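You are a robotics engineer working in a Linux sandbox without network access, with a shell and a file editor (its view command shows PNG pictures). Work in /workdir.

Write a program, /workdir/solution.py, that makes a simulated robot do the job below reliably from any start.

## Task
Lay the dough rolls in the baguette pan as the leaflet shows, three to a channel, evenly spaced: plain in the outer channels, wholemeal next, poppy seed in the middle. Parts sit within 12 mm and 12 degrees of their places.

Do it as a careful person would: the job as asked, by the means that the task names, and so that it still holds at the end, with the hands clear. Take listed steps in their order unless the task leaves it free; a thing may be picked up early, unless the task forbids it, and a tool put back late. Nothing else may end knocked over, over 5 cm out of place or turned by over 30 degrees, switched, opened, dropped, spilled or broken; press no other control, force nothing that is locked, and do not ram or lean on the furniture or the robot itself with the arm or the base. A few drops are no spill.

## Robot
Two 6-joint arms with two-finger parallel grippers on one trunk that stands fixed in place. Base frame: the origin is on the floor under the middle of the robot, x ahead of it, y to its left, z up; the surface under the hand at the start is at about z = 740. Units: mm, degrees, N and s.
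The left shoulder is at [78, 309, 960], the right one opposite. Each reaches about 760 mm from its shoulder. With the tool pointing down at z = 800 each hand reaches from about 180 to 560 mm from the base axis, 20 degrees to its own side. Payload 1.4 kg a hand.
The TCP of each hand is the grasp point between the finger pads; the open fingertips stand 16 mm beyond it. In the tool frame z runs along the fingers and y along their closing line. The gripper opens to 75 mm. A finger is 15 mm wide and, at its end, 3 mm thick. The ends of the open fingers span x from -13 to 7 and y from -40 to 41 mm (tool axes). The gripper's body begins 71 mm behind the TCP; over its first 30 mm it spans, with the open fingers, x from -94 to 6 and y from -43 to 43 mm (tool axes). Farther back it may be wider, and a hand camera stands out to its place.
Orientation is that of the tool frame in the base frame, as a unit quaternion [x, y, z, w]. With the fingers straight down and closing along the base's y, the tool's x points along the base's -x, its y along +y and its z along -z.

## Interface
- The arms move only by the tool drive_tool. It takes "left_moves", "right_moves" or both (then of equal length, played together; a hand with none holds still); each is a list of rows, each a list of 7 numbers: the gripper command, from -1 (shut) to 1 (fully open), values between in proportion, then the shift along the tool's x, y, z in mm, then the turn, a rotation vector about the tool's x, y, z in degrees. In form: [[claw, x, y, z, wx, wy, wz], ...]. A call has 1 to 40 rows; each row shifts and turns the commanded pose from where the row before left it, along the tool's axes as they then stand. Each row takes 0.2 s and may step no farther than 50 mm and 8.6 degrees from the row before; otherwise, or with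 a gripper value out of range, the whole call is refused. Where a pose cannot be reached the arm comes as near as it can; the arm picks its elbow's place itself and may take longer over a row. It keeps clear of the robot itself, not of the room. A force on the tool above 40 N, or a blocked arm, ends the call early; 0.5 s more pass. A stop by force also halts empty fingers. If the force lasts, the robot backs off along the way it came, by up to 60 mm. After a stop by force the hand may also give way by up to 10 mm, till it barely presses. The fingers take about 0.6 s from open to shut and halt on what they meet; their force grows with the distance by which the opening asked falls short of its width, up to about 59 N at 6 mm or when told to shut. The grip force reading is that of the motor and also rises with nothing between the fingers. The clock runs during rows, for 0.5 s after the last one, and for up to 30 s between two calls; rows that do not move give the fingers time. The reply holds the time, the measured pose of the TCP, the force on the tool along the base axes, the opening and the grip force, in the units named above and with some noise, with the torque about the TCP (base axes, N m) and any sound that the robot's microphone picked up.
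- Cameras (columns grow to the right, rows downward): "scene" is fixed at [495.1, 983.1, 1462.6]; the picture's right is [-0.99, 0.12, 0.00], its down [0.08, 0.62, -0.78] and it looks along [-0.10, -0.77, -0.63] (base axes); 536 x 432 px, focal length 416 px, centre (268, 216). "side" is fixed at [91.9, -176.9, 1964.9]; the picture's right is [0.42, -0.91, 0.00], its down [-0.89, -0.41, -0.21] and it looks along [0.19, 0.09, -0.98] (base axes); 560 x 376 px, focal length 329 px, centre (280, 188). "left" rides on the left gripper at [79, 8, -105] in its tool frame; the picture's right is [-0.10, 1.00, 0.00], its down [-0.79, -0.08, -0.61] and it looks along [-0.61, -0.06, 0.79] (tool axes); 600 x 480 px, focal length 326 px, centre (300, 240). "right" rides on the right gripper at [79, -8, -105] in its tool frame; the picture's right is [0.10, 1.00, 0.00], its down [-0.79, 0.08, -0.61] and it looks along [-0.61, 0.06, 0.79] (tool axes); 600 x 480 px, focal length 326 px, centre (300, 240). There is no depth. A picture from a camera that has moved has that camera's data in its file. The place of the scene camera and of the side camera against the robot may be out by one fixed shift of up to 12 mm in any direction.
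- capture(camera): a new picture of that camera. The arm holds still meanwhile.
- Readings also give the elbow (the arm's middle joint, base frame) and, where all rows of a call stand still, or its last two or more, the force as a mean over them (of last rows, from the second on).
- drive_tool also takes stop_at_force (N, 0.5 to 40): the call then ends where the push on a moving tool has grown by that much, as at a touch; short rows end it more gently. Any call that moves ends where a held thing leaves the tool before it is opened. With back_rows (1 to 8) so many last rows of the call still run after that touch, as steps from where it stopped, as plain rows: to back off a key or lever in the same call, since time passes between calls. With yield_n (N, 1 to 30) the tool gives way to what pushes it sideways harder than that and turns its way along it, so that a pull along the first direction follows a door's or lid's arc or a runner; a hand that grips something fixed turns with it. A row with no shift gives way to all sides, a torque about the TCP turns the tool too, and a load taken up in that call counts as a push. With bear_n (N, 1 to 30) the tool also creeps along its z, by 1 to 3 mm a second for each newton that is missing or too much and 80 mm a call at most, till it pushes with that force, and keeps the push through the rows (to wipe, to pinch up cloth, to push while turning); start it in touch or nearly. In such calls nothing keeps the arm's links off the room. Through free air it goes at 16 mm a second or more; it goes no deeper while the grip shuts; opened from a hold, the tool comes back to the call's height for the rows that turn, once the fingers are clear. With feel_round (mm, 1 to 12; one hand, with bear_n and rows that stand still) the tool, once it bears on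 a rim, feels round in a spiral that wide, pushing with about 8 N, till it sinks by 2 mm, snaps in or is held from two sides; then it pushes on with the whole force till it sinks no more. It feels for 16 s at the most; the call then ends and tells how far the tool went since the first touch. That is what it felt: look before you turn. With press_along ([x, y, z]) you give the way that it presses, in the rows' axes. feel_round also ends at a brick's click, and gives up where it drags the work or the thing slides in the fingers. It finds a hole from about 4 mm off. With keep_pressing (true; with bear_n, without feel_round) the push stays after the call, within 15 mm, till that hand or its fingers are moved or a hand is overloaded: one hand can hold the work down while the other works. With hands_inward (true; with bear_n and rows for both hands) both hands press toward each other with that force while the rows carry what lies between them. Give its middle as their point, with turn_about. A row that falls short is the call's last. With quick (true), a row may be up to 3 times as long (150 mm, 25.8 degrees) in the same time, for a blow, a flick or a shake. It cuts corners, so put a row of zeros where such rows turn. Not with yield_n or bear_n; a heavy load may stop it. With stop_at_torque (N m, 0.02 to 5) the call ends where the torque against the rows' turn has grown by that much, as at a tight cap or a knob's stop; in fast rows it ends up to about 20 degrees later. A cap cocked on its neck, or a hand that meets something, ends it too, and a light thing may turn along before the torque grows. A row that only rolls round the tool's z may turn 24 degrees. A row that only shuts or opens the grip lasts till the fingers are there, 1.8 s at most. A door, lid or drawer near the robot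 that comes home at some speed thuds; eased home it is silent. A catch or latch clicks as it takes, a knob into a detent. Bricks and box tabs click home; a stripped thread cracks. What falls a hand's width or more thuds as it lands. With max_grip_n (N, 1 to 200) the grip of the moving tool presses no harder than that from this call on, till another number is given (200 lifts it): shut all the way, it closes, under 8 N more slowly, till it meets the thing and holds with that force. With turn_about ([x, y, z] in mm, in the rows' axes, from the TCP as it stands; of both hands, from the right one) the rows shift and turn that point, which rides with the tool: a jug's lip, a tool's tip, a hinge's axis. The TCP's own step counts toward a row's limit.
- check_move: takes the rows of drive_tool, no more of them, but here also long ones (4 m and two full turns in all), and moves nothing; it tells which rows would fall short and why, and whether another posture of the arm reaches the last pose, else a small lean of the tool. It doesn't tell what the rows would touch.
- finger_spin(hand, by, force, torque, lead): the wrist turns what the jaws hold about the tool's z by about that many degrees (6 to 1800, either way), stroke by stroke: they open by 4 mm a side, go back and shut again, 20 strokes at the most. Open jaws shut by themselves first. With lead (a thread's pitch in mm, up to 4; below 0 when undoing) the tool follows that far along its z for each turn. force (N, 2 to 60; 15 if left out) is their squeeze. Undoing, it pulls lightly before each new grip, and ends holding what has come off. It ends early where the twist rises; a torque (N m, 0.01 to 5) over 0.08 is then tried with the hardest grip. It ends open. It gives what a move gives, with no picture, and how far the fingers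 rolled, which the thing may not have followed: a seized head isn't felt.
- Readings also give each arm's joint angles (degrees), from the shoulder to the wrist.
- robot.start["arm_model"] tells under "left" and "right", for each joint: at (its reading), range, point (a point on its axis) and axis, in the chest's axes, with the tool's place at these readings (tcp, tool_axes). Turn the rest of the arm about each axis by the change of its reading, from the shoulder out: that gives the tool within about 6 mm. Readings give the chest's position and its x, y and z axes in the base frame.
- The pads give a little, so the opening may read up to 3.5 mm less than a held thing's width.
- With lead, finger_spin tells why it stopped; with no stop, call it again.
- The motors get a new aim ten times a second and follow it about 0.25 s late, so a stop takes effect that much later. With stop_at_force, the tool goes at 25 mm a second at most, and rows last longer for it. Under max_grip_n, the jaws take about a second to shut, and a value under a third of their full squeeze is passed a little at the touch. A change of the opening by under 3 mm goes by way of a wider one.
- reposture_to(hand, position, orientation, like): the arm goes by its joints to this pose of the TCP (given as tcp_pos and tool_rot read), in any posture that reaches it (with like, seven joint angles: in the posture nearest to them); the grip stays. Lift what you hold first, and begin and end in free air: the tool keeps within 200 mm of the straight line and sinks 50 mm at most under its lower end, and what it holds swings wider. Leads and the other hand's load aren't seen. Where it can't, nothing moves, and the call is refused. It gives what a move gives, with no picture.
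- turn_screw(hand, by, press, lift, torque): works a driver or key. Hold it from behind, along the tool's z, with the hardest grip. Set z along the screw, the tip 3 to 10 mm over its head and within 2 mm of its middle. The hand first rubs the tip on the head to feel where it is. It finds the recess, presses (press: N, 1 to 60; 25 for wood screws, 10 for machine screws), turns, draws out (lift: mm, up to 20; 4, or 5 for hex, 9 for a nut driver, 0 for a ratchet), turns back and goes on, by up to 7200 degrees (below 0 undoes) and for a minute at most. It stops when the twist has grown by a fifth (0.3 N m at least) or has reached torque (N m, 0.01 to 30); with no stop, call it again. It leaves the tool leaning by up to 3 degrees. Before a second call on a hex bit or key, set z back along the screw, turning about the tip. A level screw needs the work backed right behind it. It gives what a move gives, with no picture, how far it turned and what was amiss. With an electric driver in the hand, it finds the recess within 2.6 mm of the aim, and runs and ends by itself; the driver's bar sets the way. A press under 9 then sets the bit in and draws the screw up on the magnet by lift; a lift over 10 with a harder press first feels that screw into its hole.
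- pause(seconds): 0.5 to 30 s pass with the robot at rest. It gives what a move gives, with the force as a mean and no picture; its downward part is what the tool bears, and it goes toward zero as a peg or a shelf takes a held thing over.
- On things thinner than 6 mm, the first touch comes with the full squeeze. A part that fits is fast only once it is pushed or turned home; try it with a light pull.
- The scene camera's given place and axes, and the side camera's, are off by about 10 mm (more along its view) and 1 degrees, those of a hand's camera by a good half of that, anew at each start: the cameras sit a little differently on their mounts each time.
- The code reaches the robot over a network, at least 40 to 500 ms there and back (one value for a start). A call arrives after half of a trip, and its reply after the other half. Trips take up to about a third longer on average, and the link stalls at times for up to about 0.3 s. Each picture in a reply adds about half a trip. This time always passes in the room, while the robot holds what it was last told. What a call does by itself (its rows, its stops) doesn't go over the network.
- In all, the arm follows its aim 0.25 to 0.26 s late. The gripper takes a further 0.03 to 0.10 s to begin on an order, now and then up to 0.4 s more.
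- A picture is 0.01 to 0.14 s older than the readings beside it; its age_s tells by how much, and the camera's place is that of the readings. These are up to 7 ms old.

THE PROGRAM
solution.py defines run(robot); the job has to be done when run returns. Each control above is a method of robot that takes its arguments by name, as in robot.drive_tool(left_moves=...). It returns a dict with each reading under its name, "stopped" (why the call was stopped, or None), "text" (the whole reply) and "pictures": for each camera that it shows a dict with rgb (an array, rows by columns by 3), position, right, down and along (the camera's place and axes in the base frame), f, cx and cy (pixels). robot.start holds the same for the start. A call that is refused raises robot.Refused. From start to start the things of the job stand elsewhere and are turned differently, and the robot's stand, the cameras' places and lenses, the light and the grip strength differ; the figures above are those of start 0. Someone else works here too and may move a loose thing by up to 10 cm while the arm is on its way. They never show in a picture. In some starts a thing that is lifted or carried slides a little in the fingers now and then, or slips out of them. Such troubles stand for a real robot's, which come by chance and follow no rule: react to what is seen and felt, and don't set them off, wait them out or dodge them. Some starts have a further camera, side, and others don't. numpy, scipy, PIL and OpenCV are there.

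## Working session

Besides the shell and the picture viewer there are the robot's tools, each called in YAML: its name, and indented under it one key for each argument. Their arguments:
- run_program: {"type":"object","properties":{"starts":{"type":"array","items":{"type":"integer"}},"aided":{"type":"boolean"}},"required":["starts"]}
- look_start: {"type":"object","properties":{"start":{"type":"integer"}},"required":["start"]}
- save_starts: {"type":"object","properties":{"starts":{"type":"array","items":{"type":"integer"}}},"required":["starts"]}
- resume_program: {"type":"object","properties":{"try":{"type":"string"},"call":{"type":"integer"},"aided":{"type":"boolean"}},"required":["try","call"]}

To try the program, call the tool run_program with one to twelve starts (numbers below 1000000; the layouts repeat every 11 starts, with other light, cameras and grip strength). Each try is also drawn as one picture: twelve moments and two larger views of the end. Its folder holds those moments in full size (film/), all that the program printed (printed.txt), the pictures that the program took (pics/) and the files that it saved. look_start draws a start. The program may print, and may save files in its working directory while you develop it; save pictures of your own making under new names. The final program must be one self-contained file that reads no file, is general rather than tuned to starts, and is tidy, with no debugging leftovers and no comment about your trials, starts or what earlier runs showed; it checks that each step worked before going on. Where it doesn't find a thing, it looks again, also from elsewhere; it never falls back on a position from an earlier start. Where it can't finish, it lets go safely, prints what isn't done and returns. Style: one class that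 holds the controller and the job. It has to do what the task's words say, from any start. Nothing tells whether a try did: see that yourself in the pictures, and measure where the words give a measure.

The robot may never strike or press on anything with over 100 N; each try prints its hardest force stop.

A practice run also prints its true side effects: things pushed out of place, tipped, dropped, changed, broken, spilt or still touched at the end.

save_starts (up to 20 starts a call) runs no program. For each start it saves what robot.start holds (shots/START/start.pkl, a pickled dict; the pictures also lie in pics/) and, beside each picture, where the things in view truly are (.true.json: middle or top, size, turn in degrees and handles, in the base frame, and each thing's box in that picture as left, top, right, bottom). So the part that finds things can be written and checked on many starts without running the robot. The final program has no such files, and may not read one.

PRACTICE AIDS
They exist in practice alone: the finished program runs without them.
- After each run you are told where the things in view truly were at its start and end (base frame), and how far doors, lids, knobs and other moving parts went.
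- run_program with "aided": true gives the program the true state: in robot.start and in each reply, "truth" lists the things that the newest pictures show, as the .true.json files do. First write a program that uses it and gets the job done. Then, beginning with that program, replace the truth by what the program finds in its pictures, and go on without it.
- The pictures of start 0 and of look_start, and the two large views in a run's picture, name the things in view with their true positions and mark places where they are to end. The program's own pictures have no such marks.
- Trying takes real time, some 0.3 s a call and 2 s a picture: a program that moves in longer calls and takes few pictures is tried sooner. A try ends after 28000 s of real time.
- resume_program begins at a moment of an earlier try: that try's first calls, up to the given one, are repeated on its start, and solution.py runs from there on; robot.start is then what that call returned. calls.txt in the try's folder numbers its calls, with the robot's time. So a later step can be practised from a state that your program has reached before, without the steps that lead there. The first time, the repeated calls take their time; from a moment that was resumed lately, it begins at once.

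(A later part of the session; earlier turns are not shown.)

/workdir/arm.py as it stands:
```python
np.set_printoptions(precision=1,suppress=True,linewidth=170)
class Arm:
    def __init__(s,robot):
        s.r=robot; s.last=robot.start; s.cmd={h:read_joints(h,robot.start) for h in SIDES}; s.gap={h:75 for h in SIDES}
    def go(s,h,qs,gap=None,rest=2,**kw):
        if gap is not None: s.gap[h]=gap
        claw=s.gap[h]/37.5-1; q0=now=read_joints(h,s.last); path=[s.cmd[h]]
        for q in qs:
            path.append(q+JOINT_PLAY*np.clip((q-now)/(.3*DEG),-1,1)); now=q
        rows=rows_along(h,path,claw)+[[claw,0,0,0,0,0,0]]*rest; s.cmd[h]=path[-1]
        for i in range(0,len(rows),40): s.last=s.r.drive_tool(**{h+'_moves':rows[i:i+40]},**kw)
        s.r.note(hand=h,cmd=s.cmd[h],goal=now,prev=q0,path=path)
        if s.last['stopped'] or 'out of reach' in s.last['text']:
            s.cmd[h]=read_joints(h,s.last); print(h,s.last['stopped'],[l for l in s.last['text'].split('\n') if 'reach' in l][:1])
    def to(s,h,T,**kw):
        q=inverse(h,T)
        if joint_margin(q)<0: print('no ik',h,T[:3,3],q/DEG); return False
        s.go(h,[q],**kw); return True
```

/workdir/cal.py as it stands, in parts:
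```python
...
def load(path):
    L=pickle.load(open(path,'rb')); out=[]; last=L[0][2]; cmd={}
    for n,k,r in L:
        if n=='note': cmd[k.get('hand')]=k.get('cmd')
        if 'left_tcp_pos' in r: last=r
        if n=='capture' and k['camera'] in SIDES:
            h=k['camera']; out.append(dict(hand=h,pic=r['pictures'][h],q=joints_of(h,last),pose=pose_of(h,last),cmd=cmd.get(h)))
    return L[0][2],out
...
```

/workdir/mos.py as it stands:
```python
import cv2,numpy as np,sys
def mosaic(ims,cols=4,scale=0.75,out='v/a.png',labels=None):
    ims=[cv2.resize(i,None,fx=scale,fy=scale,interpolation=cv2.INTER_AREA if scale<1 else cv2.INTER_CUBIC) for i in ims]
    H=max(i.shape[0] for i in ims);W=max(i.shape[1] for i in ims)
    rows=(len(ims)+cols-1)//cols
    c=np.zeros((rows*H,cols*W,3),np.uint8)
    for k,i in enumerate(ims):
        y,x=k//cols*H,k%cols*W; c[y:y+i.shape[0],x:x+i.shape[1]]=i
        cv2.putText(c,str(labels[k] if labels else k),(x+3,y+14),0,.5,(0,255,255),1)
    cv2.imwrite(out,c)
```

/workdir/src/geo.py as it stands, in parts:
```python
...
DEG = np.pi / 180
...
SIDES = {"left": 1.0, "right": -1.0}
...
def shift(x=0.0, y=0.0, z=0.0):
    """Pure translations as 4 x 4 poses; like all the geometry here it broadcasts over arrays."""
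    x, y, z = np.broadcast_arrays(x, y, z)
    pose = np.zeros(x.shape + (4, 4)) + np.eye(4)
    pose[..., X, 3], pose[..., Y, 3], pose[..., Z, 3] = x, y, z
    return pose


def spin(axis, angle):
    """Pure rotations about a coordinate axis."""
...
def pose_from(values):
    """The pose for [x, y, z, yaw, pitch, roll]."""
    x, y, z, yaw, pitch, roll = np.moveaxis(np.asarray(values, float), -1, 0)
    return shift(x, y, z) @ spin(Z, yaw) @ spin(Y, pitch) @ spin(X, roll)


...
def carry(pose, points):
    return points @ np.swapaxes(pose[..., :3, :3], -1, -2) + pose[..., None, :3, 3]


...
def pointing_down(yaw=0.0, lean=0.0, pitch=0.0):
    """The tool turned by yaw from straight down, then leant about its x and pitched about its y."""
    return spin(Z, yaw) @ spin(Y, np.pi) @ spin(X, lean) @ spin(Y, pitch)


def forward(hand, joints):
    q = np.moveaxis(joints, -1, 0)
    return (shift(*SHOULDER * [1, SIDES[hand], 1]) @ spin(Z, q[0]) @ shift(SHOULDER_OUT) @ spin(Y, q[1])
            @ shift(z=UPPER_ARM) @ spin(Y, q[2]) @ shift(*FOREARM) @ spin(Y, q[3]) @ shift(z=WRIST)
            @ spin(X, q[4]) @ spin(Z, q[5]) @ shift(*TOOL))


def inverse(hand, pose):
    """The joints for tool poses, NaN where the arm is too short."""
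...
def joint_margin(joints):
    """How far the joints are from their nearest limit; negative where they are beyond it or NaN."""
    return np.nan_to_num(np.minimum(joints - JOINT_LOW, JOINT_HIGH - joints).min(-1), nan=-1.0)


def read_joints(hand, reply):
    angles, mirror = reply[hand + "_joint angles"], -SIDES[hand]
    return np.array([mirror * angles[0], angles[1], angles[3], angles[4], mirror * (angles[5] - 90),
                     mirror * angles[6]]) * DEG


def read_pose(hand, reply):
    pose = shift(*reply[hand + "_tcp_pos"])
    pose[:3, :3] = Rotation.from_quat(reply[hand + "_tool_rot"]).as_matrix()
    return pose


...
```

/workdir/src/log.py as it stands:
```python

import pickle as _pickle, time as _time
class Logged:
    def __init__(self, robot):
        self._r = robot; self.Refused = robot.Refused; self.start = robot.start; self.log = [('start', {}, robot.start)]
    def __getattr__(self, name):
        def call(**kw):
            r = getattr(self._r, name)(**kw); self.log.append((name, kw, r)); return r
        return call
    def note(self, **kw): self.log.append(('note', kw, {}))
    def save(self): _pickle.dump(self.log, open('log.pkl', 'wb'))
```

run_program:
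  starts: [3]
  aided: true

```text
start 3: the program ran to its end; ended at 40 s after 178 calls; force stops 0; side effects: none; picture: runs/013_start3/film.png
truly, at the start (base frame, mm): five channel baguette pan middle [330.0, 45.0, 757.0], turned -90.0 degrees; plain dough roll middle [159.0, 507.0, 767.0], turned -88.0 degrees; poppy seed dough roll middle [217.0, 506.0, 767.0], turned -91.0 degrees; wholemeal dough roll middle [276.0, 512.0, 767.0], turned -88.0 degrees; plain dough roll middle [334.0, 515.0, 767.0], turned -88.0 degrees; wholemeal dough roll middle [666.0, 326.0, 756.0], turned 14.0 degrees; wholemeal dough roll middle [683.0, 465.0, 755.0], turned 98.0 degrees; plain dough roll middle [448.0, 519.0, 767.0], turned -48.0 degrees; poppy seed dough roll middle [569.0, 512.0, 767.0], turned -89.0 degrees; wholemeal dough roll middle [195.0, -386.0, 767.0], turned -94.0 degrees; plain dough roll middle [253.0, -387.0, 767.0], turned -93.0 degrees; plain dough roll middle [312.0, -388.0, 767.0], turned -96.0 degrees; poppy seed dough roll middle [363.0, -459.0, 767.0], turned 87.0 degrees; wholemeal dough roll middle [429.0, -396.0, 767.0], turned -95.0 degrees; plain dough roll middle [527.0, -463.0, 767.0], turned 33.0 degrees; wholemeal dough roll middle [675.0, -294.0, 755.0], turned 127.0 degrees
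truly, at the end (base frame, mm): five channel baguette pan middle [330.0, 45.0, 757.0], turned -90.0 degrees; plain dough roll middle [159.0, 507.0, 767.0], turned -88.0 degrees; poppy seed dough roll middle [217.0, 506.0, 767.0], turned -91.0 degrees; wholemeal dough roll middle [276.0, 512.0, 767.0], turned -88.0 degrees; plain dough roll middle [334.0, 515.0, 767.0], turned -88.0 degrees; wholemeal dough roll middle [666.0, 326.0, 756.0], turned 14.0 degrees; wholemeal dough roll middle [683.0, 465.0, 755.0], turned 98.0 degrees; plain dough roll middle [448.0, 519.0, 767.0], turned -48.0 degrees; poppy seed dough roll middle [569.0, 512.0, 767.0], turned -89.0 degrees; wholemeal dough roll middle [195.0, -386.0, 767.0], turned -94.0 degrees; plain dough roll middle [253.0, -387.0, 767.0], turned -93.0 degrees; plain dough roll middle [312.0, -388.0, 767.0], turned -96.0 degrees; poppy seed dough roll middle [363.0, -459.0, 767.0], turned 87.0 degrees; wholemeal dough roll middle [429.0, -396.0, 767.0], turned -95.0 degrees; plain dough roll middle [527.0, -463.0, 767.0], turned 33.0 degrees; wholemeal dough roll middle [675.0, -294.0, 755.0], turned 127.0 degrees
75 45 -90 0 ['227', '216', '205', '201', '198', '197', 'J', 'J']
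75 45 90 0 ['J', 'J', 'J', 'J', '317j', '280j/1', '252j', 'J']
75 235 -90 0 ['227', '216', '204', '201', '198', '197', '198', '?']
75 235 90 0 ['225', '216', '203', '201', '198', '197', '198', '197']
40 -60 -90 0 ['209', '199', 'J', 'J', 'J', 'J', 'J', 'J']
40 -60 90 0 ['J', 'J', 'J', 'J', 'J', 'J', 'J', 'J']
40 45 -90 0 ['209', '199', '188', '184', '182', '179', 'J', 'J']
40 45 -90 -30 ['209', '201', '191', '187', '183', '182', '179', '175']
40 45 -90 25 ['209', '206', 'J', 'J', 'J', 'J', 'J', 'J']
40 45 90 0 ['J', 'J', 'J', 'J', '317j', '280j/1', '252j', 'J']
40 45 90 -30 ['J', 'J', 'J', 'J', 'J', 'J', 'J', 'J']
40 45 90 25 ['J', 'J', '317j', '300j', '281j', '255j/1', '238j', '199j']
40 140 -90 0 ['208', '199', '188', '184', '182', '179', '177', 'J']
40 140 90 0 ['275j', '240j', '205j', '184', '182', '179', '178', '?']
40 235 -90 0 ['208', '199', '188', '184', '182', '179', '178', '?']
40 235 -90 -30 ['208', '201', '191', '187', '183', '181', '179', '175']
40 235 -90 25 ['208', '206', '201', '201', '199', '198', '194', 'J']
40 235 90 0 ['208', '199', '188', '184', '182', '179', '178', '175']
40 235 90 -30 ['291j', '250j', '202j', '187', '183', '181', '179', 'J']
40 235 90 25 ['208', '206', '201', '201', '197', '196', '194', '186']
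40 300 -90 0 ['208', '199', '188', '184', '182', '179', '178', '176']
40 300 90 0 ['208', '199', '188', '184', '181', '179', '178', '174']
40 400 -90 0 ['208', '199', '188', '184', '181', '179', '176', '176']
40 400 90 0 ['208', '198', '186', '184', '181', '179', '178', '?']
40 507 -90 0 ['J', 'J', '289j', '261j', '237j', '213j', '188j', 'J']
40 507 90 0 ['ok', 'ok', 'ok', 'ok', 'ok', 'ok', 'ok', 'J']
z -90 ['208', '209', '192', 'ok', 'ok', 'ok']
z -45 ['202', '202', '191', 'ok', 'ok', 'ok']
z 0 ['171', '171', '171', 'ok', 'ok', 'ok']
```

```bash
cd /workdir; cat > exp8.py <<'E'
def station(h,swing,reach,z,tilt,roll):
    sg=SIDES[h]
    return shift(60,300*sg,z)@spin(Z,swing*sg*DEG)@shift(reach)@spin(Y,np.pi-tilt*DEG)@spin(Z,roll*sg*DEG)@shift(44)
def views(h,px,py):
    sg=SIDES[h]
    P=lambda x,y,z,yaw,lean=0:shift(x,y,z)@spin(Y,-lean*DEG)@pointing_down(yaw*sg*DEG)
    S=lambda *a:station(h,*a)
    return [(S(20,330,1020,8,100),75),(S(5,310,1030,8,0),0),(S(0,370,1020,12,-85),40),(S(25,400,1000,12,-60),75),
      (S(15,530,990,30,-75),75),(S(15,560,930,30,100),75),(S(15,500,980,15,10),75),(S(-22,400,1000,12,-105),75),(S(-20,450,980,15,60),75),
      (P(px,py+440*sg,860,88),55),(P(px-80,py+440*sg,830,88),55),(P(px+80,py+440*sg,850,88,10),55),
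      (P(px+78,py+190*sg,850,88),33),(P(px-78,py+190*sg,820,-88),33),(P(px,py,850,-90,15),33)]
def run(robot):
    robot=Logged(robot); A=Arm(robot)
    pan=np.array([t for t in robot.start['truth'] if 'pan' in t['name']][0]['centre'],float)
    park=lambda sg:np.array([55*sg,-10,95,80,0,0])*DEG
    try:
        for h,sg in SIDES.items(): A.go(h,[park(sg)])
        for h,sg in SIDES.items():
            for T,g in views(h,*pan[:2]):
                if joint_margin(inverse(h,T))>0 and A.to(h,T,gap=g,rest=2): robot.capture(camera=h)
            A.go(h,[park(sg)])
        robot.capture(camera='scene')
    finally: robot.save()
E
cat src/geo.py src/log.py arm.py exp8.py > solution.py; python - <<'E'
from solution import *
for T,g in views('left',380,45): q=inverse('left',T); print(T[:3,3],q/DEG,joint_margin(q)>0)
E
```

```text
[ 362.4  456.2 1021.1] [ 20.    5.8  89.9  76.3  -0.  100. ] True
[ 325.4  323.2 1023.9] [ 5.   1.8 91.9 78.3  0.   0. ] True
[ 426.2  256.2 1019.2] [  0.   11.   84.6  72.4  -0.  -85. ] True
[419.1 425.4 995.4] [ 25.   17.4  81.1  69.5   0.  -60. ] True
[573.4 393.6 984.3] [ 15.   31.5  69.3  49.2   0.  -75. ] True
[596.1 488.5 933.8] [ 15.   39.8  69.7  40.6   0.  100. ] True
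[500.6 426.  968.8] [15.  40.3 51.9 72.8 -0.  10. ] True
[ 425.3  106.6 1002.4] [ -22.    17.4   81.1   69.5    0.  -105. ] True
[475.9 189.2 974.3] [-20.   26.1  74.3  64.6   0.   60. ] True
[380. 485. 860.] [ 35.5  31.3  92.2  56.5  -0.  -52.5] True
[300. 485. 830.] [ 43.5  22.1 113.8  44.1  -0.  -44.5] True
[460. 485. 850.] [ 31.6  39.1  82.6  49.7   5.2 -56.8] True
[458. 235. 850.] [ -3.   33.2  91.6  55.2  -0.  -91. ] True
[302. 235. 820.] [-24.1  11.1 131.7  37.2   0.   63.9] True
[380.  45. 850.] [-47.2  32.6  94.2  42.8 -10.9  43.8] True
```

run_program:
  starts: [0,1,2,3,5,6,8,9,10]
  aided: true

```text
start 0: the program ran to its end; ended at 129 s after 65 calls; force stops 0; side effects: none; picture: runs/014_start0/film.png
truly, at the start (base frame, mm): five channel baguette pan middle [380.0, -5.0, 757.0], turned -90.0 degrees; plain dough roll middle [238.0, 413.0, 767.0], turned -86.0 degrees; poppy seed dough roll middle [296.0, 414.0, 767.0], turned -88.0 degrees; wholemeal dough roll middle [354.0, 422.0, 767.0], turned -86.0 degrees; plain dough roll middle [413.0, 427.0, 767.0], turned -86.0 degrees; wholemeal dough roll middle [727.0, 319.0, 756.0], turned 67.0 degrees; wholemeal dough roll middle [494.0, 397.0, 767.0], turned 72.0 degrees; plain dough roll middle [588.0, 433.0, 767.0], turned -88.0 degrees; poppy seed dough roll middle [664.0, 514.0, 767.0], turned -65.0 degrees; wholemeal dough roll middle [220.0, -440.0, 767.0], turned 84.0 degrees; plain dough roll middle [284.0, -427.0, 767.0], turned -92.0 degrees; plain dough roll middle [343.0, -427.0, 767.0], turned -95.0 degrees; poppy seed dough roll middle [401.0, -435.0, 767.0], turned -96.0 degrees; wholemeal dough roll middle [460.0, -433.0, 767.0], turned -94.0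 degrees; plain dough roll middle [518.0, -442.0, 767.0], turned -92.0 degrees; wholemeal dough roll middle [654.0, -407.0, 767.0], turned -51.0 degrees
truly, at the end (base frame, mm): five channel baguette pan middle [380.0, -5.0, 757.0], turned -90.0 degrees; plain dough roll middle [238.0, 413.0, 767.0], turned -86.0 degrees; poppy seed dough roll middle [296.0, 414.0, 767.0], turned -88.0 degrees; wholemeal dough roll middle [354.0, 422.0, 767.0], turned -86.0 degrees; plain dough roll middle [413.0, 427.0, 767.0], turned -86.0 degrees; wholemeal dough roll middle [727.0, 319.0, 756.0], turned 67.0 degrees; wholemeal dough roll middle [494.0, 397.0, 767.0], turned 72.0 degrees; plain dough roll middle [588.0, 433.0, 767.0], turned -88.0 degrees; poppy seed dough roll middle [664.0, 514.0, 767.0], turned -65.0 degrees; wholemeal dough roll middle [220.0, -440.0, 767.0], turned 84.0 degrees; plain dough roll middle [284.0, -427.0, 767.0], turned -92.0 degrees; plain dough roll middle [343.0, -427.0, 767.0], turned -95.0 degrees; poppy seed dough roll middle [401.0, -435.0, 767.0], turned -96.0 degrees; wholemeal dough roll middle [460.0, -433.0, 767.0], turned -94.0 degrees; plain dough roll middle [518.0, -442.0, 767.0], turned -92.0 degrees; wholemeal dough roll middle [654.0, -407.0, 767.0], turned -51.0 degrees

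start 1: the program ran to its end; ended at 141 s after 63 calls; force stops 0; side effects: none; picture: runs/014_start1/film.png
truly, at the start (base frame, mm): five channel baguette pan middle [429.0, 85.0, 757.0], turned -90.0 degrees; plain dough roll middle [277.0, 560.0, 767.0], turned -94.0 degrees; poppy seed dough roll middle [335.0, 554.0, 767.0], turned -96.0 degrees; wholemeal dough roll middle [394.0, 553.0, 767.0], turned -94.0 degrees; plain dough roll middle [453.0, 551.0, 767.0], turned -94.0 degrees; wholemeal dough roll middle [510.0, 538.0, 767.0], turned -95.0 degrees; wholemeal dough roll middle [569.0, 537.0, 767.0], turned -96.0 degrees; plain dough roll middle [758.0, 391.0, 756.0], turned -159.0 degrees; poppy seed dough roll middle [753.0, 596.0, 762.0], turned 17.0 degrees; wholemeal dough roll middle [274.0, -361.0, 767.0], turned -87.0 degrees; plain dough roll middle [332.0, -356.0, 767.0], turned -86.0 degrees; plain dough roll middle [390.0, -350.0, 767.0], turned -90.0 degrees; poppy seed dough roll middle [449.0, -352.0, 767.0], turned -90.0 degrees; wholemeal dough roll middle [507.0, -344.0, 767.0], turned -88.0 degrees; plain dough roll middle [586.0, -327.0, 767.0], turned -104.0 degrees; wholemeal dough roll middle [726.0, -346.0, 766.0], turned 9.0 degrees
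truly, at the end (base frame, mm): five channel baguette pan middle [429.0, 85.0, 757.0], turned -90.0 degrees; plain dough roll middle [277.0, 560.0, 767.0], turned -94.0 degrees; poppy seed dough roll middle [335.0, 554.0, 767.0], turned -96.0 degrees; wholemeal dough roll middle [394.0, 553.0, 767.0], turned -94.0 degrees; plain dough roll middle [453.0, 551.0, 767.0], turned -94.0 degrees; wholemeal dough roll middle [510.0, 538.0, 767.0], turned -95.0 degrees; wholemeal dough roll middle [569.0, 537.0, 767.0], turned -96.0 degrees; plain dough roll middle [758.0, 391.0, 756.0], turned -159.0 degrees; poppy seed dough roll middle [753.0, 596.0, 762.0], turned 17.0 degrees; wholemeal dough roll middle [274.0, -361.0, 767.0], turned -87.0 degrees; plain dough roll middle [332.0, -356.0, 767.0], turned -86.0 degrees; plain dough roll middle [390.0, -350.0, 767.0], turned -90.0 degrees; poppy seed dough roll middle [449.0, -352.0, 767.0], turned -90.0 degrees; wholemeal dough roll middle [507.0, -344.0, 767.0], turned -88.0 degrees; plain dough roll middle [586.0, -327.0, 767.0], turned -104.0 degrees; wholemeal dough roll middle [726.0, -346.0, 766.0], turned 9.0 degrees

start 2: the program ran to its end; ended at 125 s after 65 calls; force stops 0; side effects: none; picture: runs/014_start2/film.png
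truly, at the start (base frame, mm): five channel baguette pan middle [380.0, 45.0, 757.0], turned -90.0 degrees; plain dough roll middle [234.0, 525.0, 767.0], turned -89.0 degrees; poppy seed dough roll middle [309.0, 513.0, 767.0], turned -95.0 degrees; wholemeal dough roll middle [368.0, 515.0, 767.0], turned -92.0 degrees; plain dough roll middle [427.0, 514.0, 767.0], turned -92.0 degrees; wholemeal dough roll middle [484.0, 502.0, 767.0], turned -94.0 degrees; wholemeal dough roll middle [543.0, 503.0, 767.0], turned -95.0 degrees; plain dough roll middle [665.0, 553.0, 767.0], turned -93.0 degrees; poppy seed dough roll middle [739.0, 366.0, 756.0], turned -150.0 degrees; wholemeal dough roll middle [209.0, -421.0, 767.0], turned -90.0 degrees; plain dough roll middle [268.0, -419.0, 767.0], turned -90.0 degrees; plain dough roll middle [327.0, -417.0, 767.0], turned -93.0 degrees; poppy seed dough roll middle [385.0, -422.0, 767.0], turned -93.0 degrees; wholemeal dough roll middle [444.0, -418.0, 767.0], turned -92.0 degrees; plain dough roll middle [502.0, -424.0, 767.0], turned -90.0 degrees; wholemeal dough roll middle [627.0, -463.0, 767.0], turned 117.0 degrees
truly, at the end (base frame, mm): five channel baguette pan middle [380.0, 45.0, 757.0], turned -90.0 degrees; plain dough roll middle [234.0, 525.0, 767.0], turned -89.0 degrees; poppy seed dough roll middle [309.0, 513.0, 767.0], turned -95.0 degrees; wholemeal dough roll middle [368.0, 515.0, 767.0], turned -92.0 degrees; plain dough roll middle [427.0, 514.0, 767.0], turned -92.0 degrees; wholemeal dough roll middle [484.0, 502.0, 767.0], turned -94.0 degrees; wholemeal dough roll middle [543.0, 503.0, 767.0], turned -95.0 degrees; plain dough roll middle [665.0, 553.0, 767.0], turned -93.0 degrees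; poppy seed dough roll middle [739.0, 366.0, 756.0], turned -150.0 degrees; wholemeal dough roll middle [209.0, -421.0, 767.0], turned -90.0 degrees; plain dough roll middle [268.0, -419.0, 767.0], turned -90.0 degrees; plain dough roll middle [327.0, -417.0, 767.0], turned -93.0 degrees; poppy seed dough roll middle [385.0, -422.0, 767.0], turned -93.0 degrees; wholemeal dough roll middle [444.0, -418.0, 767.0], turned -92.0 degrees; plain dough roll middle [502.0, -424.0, 767.0], turned -90.0 degrees; wholemeal dough roll middle [627.0, -463.0, 767.0], turned 117.0 degrees

start 3: the program ran to its end; ended at 126 s after 65 calls; force stops 0; side effects: none; picture: runs/014_start3/film.png
truly, at the start (base frame, mm): five channel baguette pan middle [330.0, 45.0, 757.0], turned -90.0 degrees; plain dough roll middle [159.0, 507.0, 767.0], turned -88.0 degrees; poppy seed dough roll middle [217.0, 506.0, 767.0], turned -91.0 degrees; wholemeal dough roll middle [276.0, 512.0, 767.0], turned -88.0 degrees; plain dough roll middle [334.0, 515.0, 767.0], turned -88.0 degrees; wholemeal dough roll middle [666.0, 326.0, 756.0], turned 14.0 degrees; wholemeal dough roll middle [683.0, 465.0, 755.0], turned 98.0 degrees; plain dough roll middle [448.0, 519.0, 767.0], turned -48.0 degrees; poppy seed dough roll middle [569.0, 512.0, 767.0], turned -89.0 degrees; wholemeal dough roll middle [195.0, -386.0, 767.0], turned -94.0 degrees; plain dough roll middle [253.0, -387.0, 767.0], turned -93.0 degrees; plain dough roll middle [312.0, -388.0, 767.0], turned -96.0 degrees; poppy seed dough roll middle [363.0, -459.0, 767.0], turned 87.0 degrees; wholemeal dough roll middle [429.0, -396.0, 767.0], turned -95.0 degrees; plain dough roll middle [527.0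, -463.0, 767.0], turned 33.0 degrees; wholemeal dough roll middle [675.0, -294.0, 755.0], turned 127.0 degrees
truly, at the end (base frame, mm): five channel baguette pan middle [330.0, 45.0, 757.0], turned -90.0 degrees; plain dough roll middle [159.0, 507.0, 767.0], turned -88.0 degrees; poppy seed dough roll middle [217.0, 506.0, 767.0], turned -91.0 degrees; wholemeal dough roll middle [276.0, 512.0, 767.0], turned -88.0 degrees; plain dough roll middle [334.0, 515.0, 767.0], turned -88.0 degrees; wholemeal dough roll middle [666.0, 326.0, 756.0], turned 14.0 degrees; wholemeal dough roll middle [683.0, 465.0, 755.0], turned 98.0 degrees; plain dough roll middle [448.0, 519.0, 767.0], turned -48.0 degrees; poppy seed dough roll middle [569.0, 512.0, 767.0], turned -89.0 degrees; wholemeal dough roll middle [195.0, -386.0, 767.0], turned -94.0 degrees; plain dough roll middle [253.0, -387.0, 767.0], turned -93.0 degrees; plain dough roll middle [312.0, -388.0, 767.0], turned -96.0 degrees; poppy seed dough roll middle [363.0, -459.0, 767.0], turned 87.0 degrees; wholemeal dough roll middle [429.0, -396.0, 767.0], turned -95.0 degrees; plain dough roll middle [527.0, -463.0, 767.0], turned 33.0 degrees; wholemeal dough roll middle [675.0, -294.0, 755.0], turned 127.0 degrees

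start 5: the program ran to its end; ended at 117 s after 65 calls; force stops 0; side effects: none; picture: runs/014_start5/film.png
truly, at the start (base frame, mm): five channel baguette pan middle [380.0, -5.0, 757.0], turned -90.0 degrees; plain dough roll middle [221.0, 425.0, 767.0], turned -85.0 degrees; poppy seed dough roll middle [275.0, 399.0, 767.0], turned 94.0 degrees; wholemeal dough roll middle [338.0, 435.0, 767.0], turned -85.0 degrees; plain dough roll middle [396.0, 441.0, 767.0], turned -85.0 degrees; wholemeal dough roll middle [487.0, 404.0, 767.0], turned 91.0 degrees; wholemeal dough roll middle [742.0, 440.0, 756.0], turned 97.0 degrees; plain dough roll middle [572.0, 448.0, 767.0], turned -87.0 degrees; poppy seed dough roll middle [651.0, 507.0, 767.0], turned 88.0 degrees; wholemeal dough roll middle [192.0, -441.0, 767.0], turned 107.0 degrees; plain dough roll middle [274.0, -432.0, 767.0], turned -90.0 degrees; plain dough roll middle [333.0, -430.0, 767.0], turned -93.0 degrees; poppy seed dough roll middle [391.0, -435.0, 767.0], turned -93.0 degrees; wholemeal dough roll middle [450.0, -431.0, 767.0], turned -91.0 degrees; plain dough roll middle [508.0, -437.0, 767.0], turned -90.0 degrees; wholemeal dough roll middle [636.0, -415.0, 767.0], turned 117.0 degrees
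truly, at the end (base frame, mm): five channel baguette pan middle [380.0, -5.0, 757.0], turned -90.0 degrees; plain dough roll middle [221.0, 425.0, 767.0], turned -85.0 degrees; poppy seed dough roll middle [275.0, 399.0, 767.0], turned 94.0 degrees; wholemeal dough roll middle [338.0, 435.0, 767.0], turned -85.0 degrees; plain dough roll middle [396.0, 441.0, 767.0], turned -85.0 degrees; wholemeal dough roll middle [487.0, 404.0, 767.0], turned 91.0 degrees; wholemeal dough roll middle [742.0, 440.0, 756.0], turned 97.0 degrees; plain dough roll middle [572.0, 448.0, 767.0], turned -87.0 degrees; poppy seed dough roll middle [651.0, 507.0, 767.0], turned 88.0 degrees; wholemeal dough roll middle [192.0, -441.0, 767.0], turned 107.0 degrees; plain dough roll middle [274.0, -432.0, 767.0], turned -90.0 degrees; plain dough roll middle [333.0, -430.0, 767.0], turned -93.0 degrees; poppy seed dough roll middle [391.0, -435.0, 767.0], turned -93.0 degrees; wholemeal dough roll middle [450.0, -431.0, 767.0], turned -91.0 degrees; plain dough roll middle [508.0, -437.0, 767.0], turned -90.0 degrees; wholemeal dough roll middle [636.0, -415.0, 767.0], turned 117.0 degrees

start 6: the program ran to its end; ended at 125 s after 65 calls; force stops 0; side effects: none; picture: runs/014_start6/film.png
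truly, at the start (base frame, mm): five channel baguette pan middle [380.0, -55.0, 757.0], turned -90.0 degrees; plain dough roll middle [266.0, 400.0, 767.0], turned -86.0 degrees; poppy seed dough roll middle [325.0, 401.0, 767.0], turned -89.0 degrees; wholemeal dough roll middle [383.0, 408.0, 767.0], turned -86.0 degrees; plain dough roll middle [441.0, 413.0, 767.0], turned -87.0 degrees; wholemeal dough roll middle [500.0, 407.0, 767.0], turned -88.0 degrees; wholemeal dough roll middle [558.0, 414.0, 767.0], turned -89.0 degrees; plain dough roll middle [617.0, 417.0, 767.0], turned -88.0 degrees; poppy seed dough roll middle [756.0, 384.0, 759.0], turned 144.0 degrees; wholemeal dough roll middle [200.0, -530.0, 767.0], turned 77.0 degrees; plain dough roll middle [275.0, -474.0, 767.0], turned -87.0 degrees; plain dough roll middle [333.0, -469.0, 767.0], turned -91.0 degrees; poppy seed dough roll middle [392.0, -473.0, 767.0], turned -91.0 degrees; wholemeal dough roll middle [709.0, -418.0, 752.0], turned 111.0 degrees; plain dough roll middle [509.0, -470.0, 767.0], turned -88.0 degrees; wholemeal dough roll middle [568.0, -471.0, 767.0], turned -89.0 degrees
truly, at the end (base frame, mm): five channel baguette pan middle [380.0, -55.0, 757.0], turned -90.0 degrees; plain dough roll middle [266.0, 400.0, 767.0], turned -86.0 degrees; poppy seed dough roll middle [325.0, 401.0, 767.0], turned -89.0 degrees; wholemeal dough roll middle [383.0, 408.0, 767.0], turned -86.0 degrees; plain dough roll middle [441.0, 413.0, 767.0], turned -87.0 degrees; wholemeal dough roll middle [500.0, 407.0, 767.0], turned -88.0 degrees; wholemeal dough roll middle [558.0, 414.0, 767.0], turned -89.0 degrees; plain dough roll middle [617.0, 417.0, 767.0], turned -88.0 degrees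; poppy seed dough roll middle [756.0, 384.0, 759.0], turned 144.0 degrees; wholemeal dough roll middle [200.0, -530.0, 767.0], turned 77.0 degrees; plain dough roll middle [275.0, -474.0, 767.0], turned -87.0 degrees; plain dough roll middle [333.0, -469.0, 767.0], turned -91.0 degrees; poppy seed dough roll middle [392.0, -473.0, 767.0], turned -91.0 degrees; wholemeal dough roll middle [709.0, -418.0, 752.0], turned 111.0 degrees; plain dough roll middle [509.0, -470.0, 767.0], turned -88.0 degrees; wholemeal dough roll middle [568.0, -471.0, 767.0], turned -89.0 degrees

start 8: the program ran to its end; ended at 112 s after 63 calls; force stops 0; side effects: none; picture: runs/014_start8/film.png
truly, at the start (base frame, mm): five channel baguette pan middle [430.0, 95.0, 757.0], turned -90.0 degrees; plain dough roll middle [261.0, 525.0, 767.0], turned 79.0 degrees; poppy seed dough roll middle [339.0, 500.0, 767.0], turned -88.0 degrees; wholemeal dough roll middle [397.0, 538.0, 767.0], turned -91.0 degrees; plain dough roll middle [459.0, 524.0, 767.0], turned -91.0 degrees; wholemeal dough roll middle [514.0, 528.0, 767.0], turned -92.0 degrees; wholemeal dough roll middle [763.0, 471.0, 756.0], turned 106.0 degrees; plain dough roll middle [631.0, 529.0, 767.0], turned -92.0 degrees; poppy seed dough roll middle [689.0, 525.0, 767.0], turned -92.0 degrees; wholemeal dough roll middle [275.0, -364.0, 767.0], turned -92.0 degrees; plain dough roll middle [334.0, -363.0, 767.0], turned -91.0 degrees; plain dough roll middle [393.0, -362.0, 767.0], turned -95.0 degrees; poppy seed dough roll middle [702.0, -423.0, 767.0], turned -75.0 degrees; wholemeal dough roll middle [509.0, -415.0, 767.0], turned 90.0 degrees; plain dough roll middle [568.0,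 -375.0, 767.0], turned -92.0 degrees; wholemeal dough roll middle [618.0, -446.0, 767.0], turned 91.0 degrees
truly, at the end (base frame, mm): five channel baguette pan middle [430.0, 95.0, 757.0], turned -90.0 degrees; plain dough roll middle [261.0, 525.0, 767.0], turned 79.0 degrees; poppy seed dough roll middle [339.0, 500.0, 767.0], turned -88.0 degrees; wholemeal dough roll middle [397.0, 538.0, 767.0], turned -91.0 degrees; plain dough roll middle [459.0, 524.0, 767.0], turned -91.0 degrees; wholemeal dough roll middle [514.0, 528.0, 767.0], turned -92.0 degrees; wholemeal dough roll middle [763.0, 471.0, 756.0], turned 106.0 degrees; plain dough roll middle [631.0, 529.0, 767.0], turned -92.0 degrees; poppy seed dough roll middle [689.0, 525.0, 767.0], turned -92.0 degrees; wholemeal dough roll middle [275.0, -364.0, 767.0], turned -92.0 degrees; plain dough roll middle [334.0, -363.0, 767.0], turned -91.0 degrees; plain dough roll middle [393.0, -362.0, 767.0], turned -95.0 degrees; poppy seed dough roll middle [702.0, -423.0, 767.0], turned -75.0 degrees; wholemeal dough roll middle [509.0, -415.0, 767.0], turned 90.0 degrees; plain dough roll middle [568.0, -375.0, 767.0], turned -92.0 degrees; wholemeal dough roll middle [618.0, -446.0, 767.0], turned 91.0 degrees

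start 9: the program ran to its end; ended at 118 s after 65 calls; force stops 0; side effects: none; picture: runs/014_start9/film.png
truly, at the start (base frame, mm): five channel baguette pan middle [380.0, -5.0, 757.0], turned -90.0 degrees; plain dough roll middle [216.0, 437.0, 767.0], turned -88.0 degrees; poppy seed dough roll middle [274.0, 436.0, 767.0], turned -91.0 degrees; wholemeal dough roll middle [333.0, 441.0, 767.0], turned -89.0 degrees; plain dough roll middle [391.0, 443.0, 767.0], turned -89.0 degrees; wholemeal dough roll middle [450.0, 436.0, 767.0], turned -90.0 degrees; wholemeal dough roll middle [509.0, 440.0, 767.0], turned -91.0 degrees; plain dough roll middle [692.0, 491.0, 762.0], turned -28.0 degrees; poppy seed dough roll middle [716.0, 366.0, 759.0], turned -21.0 degrees; wholemeal dough roll middle [225.0, -433.0, 767.0], turned -90.0 degrees; plain dough roll middle [284.0, -431.0, 767.0], turned -90.0 degrees; plain dough roll middle [343.0, -428.0, 767.0], turned -93.0 degrees; poppy seed dough roll middle [401.0, -434.0, 767.0], turned -93.0 degrees; wholemeal dough roll middle [458.0, -483.0, 767.0], turned 95.0 degrees; plain dough roll middle [555.0, -404.0, 767.0], turned -94.0 degrees; wholemeal dough roll middle [649.0, -324.0, 763.0], turned 76.0 degrees
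truly, at the end (base frame, mm): five channel baguette pan middle [380.0, -5.0, 757.0], turned -90.0 degrees; plain dough roll middle [216.0, 437.0, 767.0], turned -88.0 degrees; poppy seed dough roll middle [274.0, 436.0, 767.0], turned -91.0 degrees; wholemeal dough roll middle [333.0, 441.0, 767.0], turned -89.0 degrees; plain dough roll middle [391.0, 443.0, 767.0], turned -89.0 degrees; wholemeal dough roll middle [450.0, 436.0, 767.0], turned -90.0 degrees; wholemeal dough roll middle [509.0, 440.0, 767.0], turned -91.0 degrees; plain dough roll middle [692.0, 491.0, 762.0], turned -28.0 degrees; poppy seed dough roll middle [716.0, 366.0, 759.0], turned -21.0 degrees; wholemeal dough roll middle [225.0, -433.0, 767.0], turned -90.0 degrees; plain dough roll middle [284.0, -431.0, 767.0], turned -90.0 degrees; plain dough roll middle [343.0, -428.0, 767.0], turned -93.0 degrees; poppy seed dough roll middle [401.0, -434.0, 767.0], turned -93.0 degrees; wholemeal dough roll middle [458.0, -483.0, 767.0], turned 95.0 degrees; plain dough roll middle [555.0, -404.0, 767.0], turned -94.0 degrees; wholemeal dough roll middle [649.0, -324.0, 763.0], turned 76.0 degrees

start 10: the program ran to its end; ended at 134 s after 65 calls; force stops 0; side effects: none; picture: runs/014_start10/film.png
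truly, at the start (base frame, mm): five channel baguette pan middle [430.0, -55.0, 757.0], turned -90.0 degrees; plain dough roll middle [241.0, 423.0, 767.0], turned 79.0 degrees; poppy seed dough roll middle [323.0, 364.0, 767.0], turned -92.0 degrees; wholemeal dough roll middle [382.0, 367.0, 767.0], turned -90.0 degrees; plain dough roll middle [440.0, 369.0, 767.0], turned -90.0 degrees; wholemeal dough roll middle [669.0, 421.0, 767.0], turned -96.0 degrees; wholemeal dough roll middle [767.0, 439.0, 756.0], turned 100.0 degrees; plain dough roll middle [583.0, 349.0, 767.0], turned 110.0 degrees; poppy seed dough roll middle [763.0, 244.0, 759.0], turned 159.0 degrees; wholemeal dough roll middle [278.0, -504.0, 767.0], turned -88.0 degrees; plain dough roll middle [337.0, -500.0, 767.0], turned -87.0 degrees; plain dough roll middle [395.0, -495.0, 767.0], turned -91.0 degrees; poppy seed dough roll middle [774.0, -457.0, 752.0], turned 118.0 degrees; wholemeal dough roll middle [463.0, -462.0, 767.0], turned 79.0 degrees; plain dough roll middle [576.0, -476.0, 767.0], turned 88.0 degrees; wholemeal dough roll middle [630.0, -496.0, 767.0], turned -89.0 degrees
truly, at the end (base frame, mm): five channel baguette pan middle [430.0, -55.0, 757.0], turned -90.0 degrees; plain dough roll middle [241.0, 423.0, 767.0], turned 79.0 degrees; poppy seed dough roll middle [323.0, 364.0, 767.0], turned -92.0 degrees; wholemeal dough roll middle [382.0, 367.0, 767.0], turned -90.0 degrees; plain dough roll middle [440.0, 369.0, 767.0], turned -90.0 degrees; wholemeal dough roll middle [669.0, 421.0, 767.0], turned -96.0 degrees; wholemeal dough roll middle [767.0, 439.0, 756.0], turned 100.0 degrees; plain dough roll middle [583.0, 349.0, 767.0], turned 110.0 degrees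; poppy seed dough roll middle [763.0, 244.0, 759.0], turned 159.0 degrees; wholemeal dough roll middle [278.0, -504.0, 767.0], turned -88.0 degrees; plain dough roll middle [337.0, -500.0, 767.0], turned -87.0 degrees; plain dough roll middle [395.0, -495.0, 767.0], turned -91.0 degrees; poppy seed dough roll middle [774.0, -457.0, 752.0], turned 118.0 degrees; wholemeal dough roll middle [463.0, -462.0, 767.0], turned 79.0 degrees; plain dough roll middle [576.0, -476.0, 767.0], turned 88.0 degrees; wholemeal dough roll middle [630.0, -496.0, 767.0], turned -89.0 degrees
```

```bash
cd /workdir; cat > src/vis.py <<'E'


def view_of(picture):
    """A picture made ready for measuring, with the camera's pose as the robot gives it."""
    eye = shift(*picture["position"])
    eye[:3, :3] = Rotation.from_matrix(np.array([picture[k] for k in ("right", "down", "along")]).T).as_matrix()
    return SimpleNamespace(rgb=cv2.GaussianBlur(picture["rgb"].astype(np.float32), (0, 0), 0.6), eye=eye,
                           focal=picture["f"], middle=np.array([picture["cx"], picture["cy"]]) - 0.5)


def project(view, points):
    """Pixels of points that are given in the camera's frame."""
    return points[..., :2] / np.maximum(points[..., 2:], 1.0) * view.focal + view.middle


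def sample(image, pixels, outside=0):
    flat = pixels.reshape(len(pixels), -1, 2).astype(np.float32)
    values = cv2.remap(image, flat, None, cv2.INTER_LINEAR, borderValue=(outside,) * 3)
    return values.reshape(pixels.shape[:-1] + image.shape[2:])


def hull_of(view, pose, piece):
    """The corners of a convex piece's outline, in its own frame, with their depths and pixels."""
    seen = carry(pose, piece)
    ahead = seen[:, Z] > 25
    if ahead.sum() < 3:
        return None
    pixels = project(view, seen[ahead])
    order = cv2.convexHull(pixels.astype(np.float32), returnPoints=False).ravel()
    return piece[ahead][order], seen[ahead][order, Z], pixels[order]


def paint(mask, pixels, rim=0):
    corners = np.round(pixels * 4).astype(np.int32)
    cv2.fillConvexPoly(mask, corners, 1, shift=2)
    if rim:
        cv2.polylines(mask, [corners], True, 1, 2 * rim, shift=2)


def stretches(hull, pitch=2.0, count=5):
    """Cuts an outline into short stretches of `count` pixels each.

    Returns each stretch's middle on the thing, and the pixels and outward normals along it."""
    corners, depths, pixels = (np.concatenate([a, a[:1]]) for a in hull)
    along = np.r_[0, np.cumsum(np.linalg.norm(np.diff(pixels, axis=0), axis=1))]
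    total = max(int(along[-1] / pitch / count), 3) * count
    at = (np.arange(total) + 0.5) * along[-1] / total
    table = np.c_[pixels, corners / depths[:, None], 1 / depths]
    table = np.stack([np.interp(at, along, column) for column in table.T], -1)
    tangents = np.roll(table[:, :2], -1, 0) - np.roll(table[:, :2], 1, 0)
    normals = tangents[:, ::-1] * [1, -1] / (np.linalg.norm(tangents, axis=1, keepdims=True) + 1e-9)
    points = (table[:, 2:5] / table[:, 5:])[count // 2::count]
    return points, table[:, :2].reshape(-1, count, 2), normals.reshape(-1, count, 2)


def outline(view, pose, pieces, hidden, pitch=2.0):
    """The stretches of a thing's outline that are in sight; the thing is then added to the mask `hidden`."""
    hulls = [hull for hull in (hull_of(view, pose, piece) for piece in pieces) if hull is not None]
    if not hulls:
        return np.zeros((0, 3)), np.zeros((0, 5, 2)), np.zeros((0, 5, 2))
    for hull in hulls:
        paint(hidden, hull[2])
    points, pixels, normals = (np.concatenate(parts) for parts in zip(*(stretches(hull, pitch) for hull in hulls)))
    free = sample(hidden, np.round(pixels + 2 * normals), outside=1).max(1) == 0
    free &= np.all((pixels > 3) & (pixels < np.array(hidden.shape[::-1]) - 4), axis=(1, 2))
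    for hull in hulls:
        paint(hidden, hull[2], rim=3)
    return points[free], pixels[free], normals[free]
E
cat > t_fing.py <<'E'
exec(open('src/geo.py').read()+open('src/vis.py').read())
import pickle
from mos import mosaic
from scipy.optimize import least_squares
np.set_printoptions(precision=1,suppress=True,linewidth=170)
OFF={'right':np.radians([0.2,0.4,0,-.15,1,3]),'left':np.radians([-1,1.8,-1.9,2.2,.4,4.3])}
def shots(run):
    L=pickle.load(open(run+'/log.pkl','rb')); last=L[0][2]
    for n,k,r in L:
        if 'left_tcp_pos' in r: last=r
        if n=='capture' and k['camera'] in SIDES: yield k['camera'],view_of(r['pictures'][k['camera']]),last
own=list(shots('runs/009_start7'))[:12]; cross=list(shots('runs/011_start7'))[:8]
nom={h:np.linalg.inv(read_pose(h,r))@v.eye for h,v,r in own}
ZS=np.array([16,12,4,-5,-20,-35,-50,-62.])
P0=np.array([[3,6,7,7,7,7,7,7],[-5,-8,-12,-17,-26,-38,-60,-94],[2.5,3,4.5,7,13,19,26,28],[0,0,0,0,0,0,0,0.]])
def pieces(P,gap,n=8):
    out=[]
    for sg in(1,-1):
        ring=lambda i:[[P[0,i],sg*(gap/2+P[3,i]),ZS[i]],[P[0,i],sg*(gap/2+P[2,i]),ZS[i]],[P[1,i],sg*(gap/2+P[3,i]),ZS[i]],[P[1,i],sg*(gap/2+P[2,i]*(1 if i<3 else .5)),ZS[i]]]
        out+=[np.array(ring(i)+ring(i+1)) for i in range(n-1)]
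    return out
def Ms(z):
    P=z[:32].reshape(4,8); m=z[32:44].reshape(2,6); c=z[44:].reshape(8,6); u=np.r_[1,1,1,DEG,DEG,DEG]
    mt={h:nom[h]@pose_from(m[i]*u) for i,h in enumerate(SIDES)}
    M=[(v,np.linalg.inv(mt[h]),r[h+'_finger_gap'],h) for h,v,r in own]
    for (h,v,r),ci in zip(cross,c):
        M.append((v,np.linalg.inv(forward('right',read_joints('right',r)+OFF['right'])@mt['right'])@forward('left',read_joints('left',r)+OFF['left'])@pose_from(ci*u),r['left_finger_gap'],None))
    return P,M
z=np.r_[P0.ravel(),np.zeros(12+48)]; z0=z.copy()
z[32:35]=np.array([-1,-2.5,-4.5])@nom['left'][:3,:3]; z[38:41]=np.array([7,-3,4.5])@nom['right'][:3,:3]
for rad in (22,18,14,12,10,8,6,5,4,4,3,3):
    P,M=Ms(z); E=[]
    for j,(v,m,g,h) in enumerate(M):
        hid=np.zeros(v.rgb.shape[:2],np.uint8)
        if h: hid[335:]=1
        else: hid[215:]=1
        pcs=pieces(P,g); pts,px,n=outline(v,m,pcs,hid,2 if h else 1)
        keep=pts[:,2]>-58; pts,px,n=pts[keep],px[keep],n[keep]
        r=rad if h else min(rad,10); d=np.arange(-r,r+.1,.5); pr=sample(v.rgb,px[:,:,None]+n[:,:,None]*d[:,None]).mean((1,3)); gr=pr[:,4:]-pr[:,:-4]
        if not h: gr=np.abs(gr)*np.exp(-(d[2:-2]/r)**2)
        k=gr.argmax(1); ok=gr.max(1)>(25 if h else 6)
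        V=np.concatenate(pcs); W=[]
        for p in pts[ok]:
            best=None
            for a,pc in enumerate(pcs):
                A=pc[:,None]; D=pc[None]-A; t=np.clip(((p-A)*D).sum(-1)/((D*D).sum(-1)+1e-9),0,1); e=np.linalg.norm(A+D*t[...,None]-p,axis=-1); i=np.unravel_index(e.argmin(),e.shape)
                if best is None or e[i]<best[0]: best=(e[i],a*8+i[0],a*8+i[1],t[i])
            W.append(best[1:])
        W=np.array(W); E.append((j,W[:,0].astype(int),W[:,1].astype(int),W[:,2:],(px[:,2]+n[:,2]*d[k+2][:,None])[ok],n[ok,2]))
    def f(z):
        P,M=Ms(z); o=[]
        for j,a,b,t,q,n in E:
            v,m,g,h=M[j]; V=np.concatenate(pieces(P,g)); r=((project(v,carry(m,V[a]*(1-t)+V[b]*t))-q)*n).sum(1); s=rad/4; o.append(np.sign(r)*s*np.sqrt(np.log1p((r/s)**2)))
        return np.concatenate(o+[(z[:24]-z0[:24])/(.5 if rad>12 else 4),z[24:32]*(3 if rad>8 else 1),z[24:27]*5,[(z[0]+z[8]+2)*2],z[32:44]/np.tile([6,6,6,.7,.7,.7],2),z[44:]/np.tile([4,4,4,1,1,1],8)])
    z=least_squares(f,z,max_nfev=6).x; r=f(z); print(rad,np.median(np.abs(r[:sum(len(e[4]) for e in E)])).round(2),end='; ')
P,M=Ms(z); print(); print(ZS); print(P); print(z[32:44].reshape(2,6)); print(z[44:].reshape(8,6).mean(0))
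ims=[]
for j in(0,5,9,12,13,14,15,16,18):
    v,m,g,h=M[j]; o=np.array([40,150] if h else [110,10]); K=1 if h else 2.2; im=np.clip((v.rgb[o[1]:,o[0]:,::-1]/255)**.7*270,0,255).astype(np.uint8); im=cv2.resize(im,None,fx=K,fy=K)[:330,:520].copy()
    pts,px,n=outline(v,m,pieces(P,g),np.zeros(v.rgb.shape[:2],np.uint8),1)
    for p in (px[:,2]-o+.5)*K-.5: cv2.circle(im,(int(round(p[0])),int(round(p[1]))),1,(0,0,255),-1)
    ims.append(im)
mosaic(ims,cols=3,scale=1)
E
time python t_fing.py
```

```text
22 0.71; 18 0.6; 14 0.53; 12 0.45; 10 0.47; 8 0.45; 6 0.43; 5 0.43; 4 0.4; 4 0.41; 3 0.35; 3 0.39; 
[ 16.  12.   4.  -5. -20. -35. -50. -62.]
[[  1.1   7.    9.9   8.1   8.6   8.3   8.    6.7]
 [ -3.1  -2.4  -9.4 -17.3 -29.4 -42.8 -65.5 -96.7]
 [  2.6   2.9   2.7   4.8   8.   14.7  21.3  26.8]
 [  0.4   0.1  -0.1   0.1   0.8   1.5   1.4   0.7]]
[[-1.1  9.  -5.1  0.2 -0.1  0.2]
 [-2.3 -5.8 -1.8 -0.2  0.   1.1]]
[0.3 1.  1.1 0.6 0.2 0.4]
real	0m32.128s
user	0m38.370s
sys	0m0.132s
```

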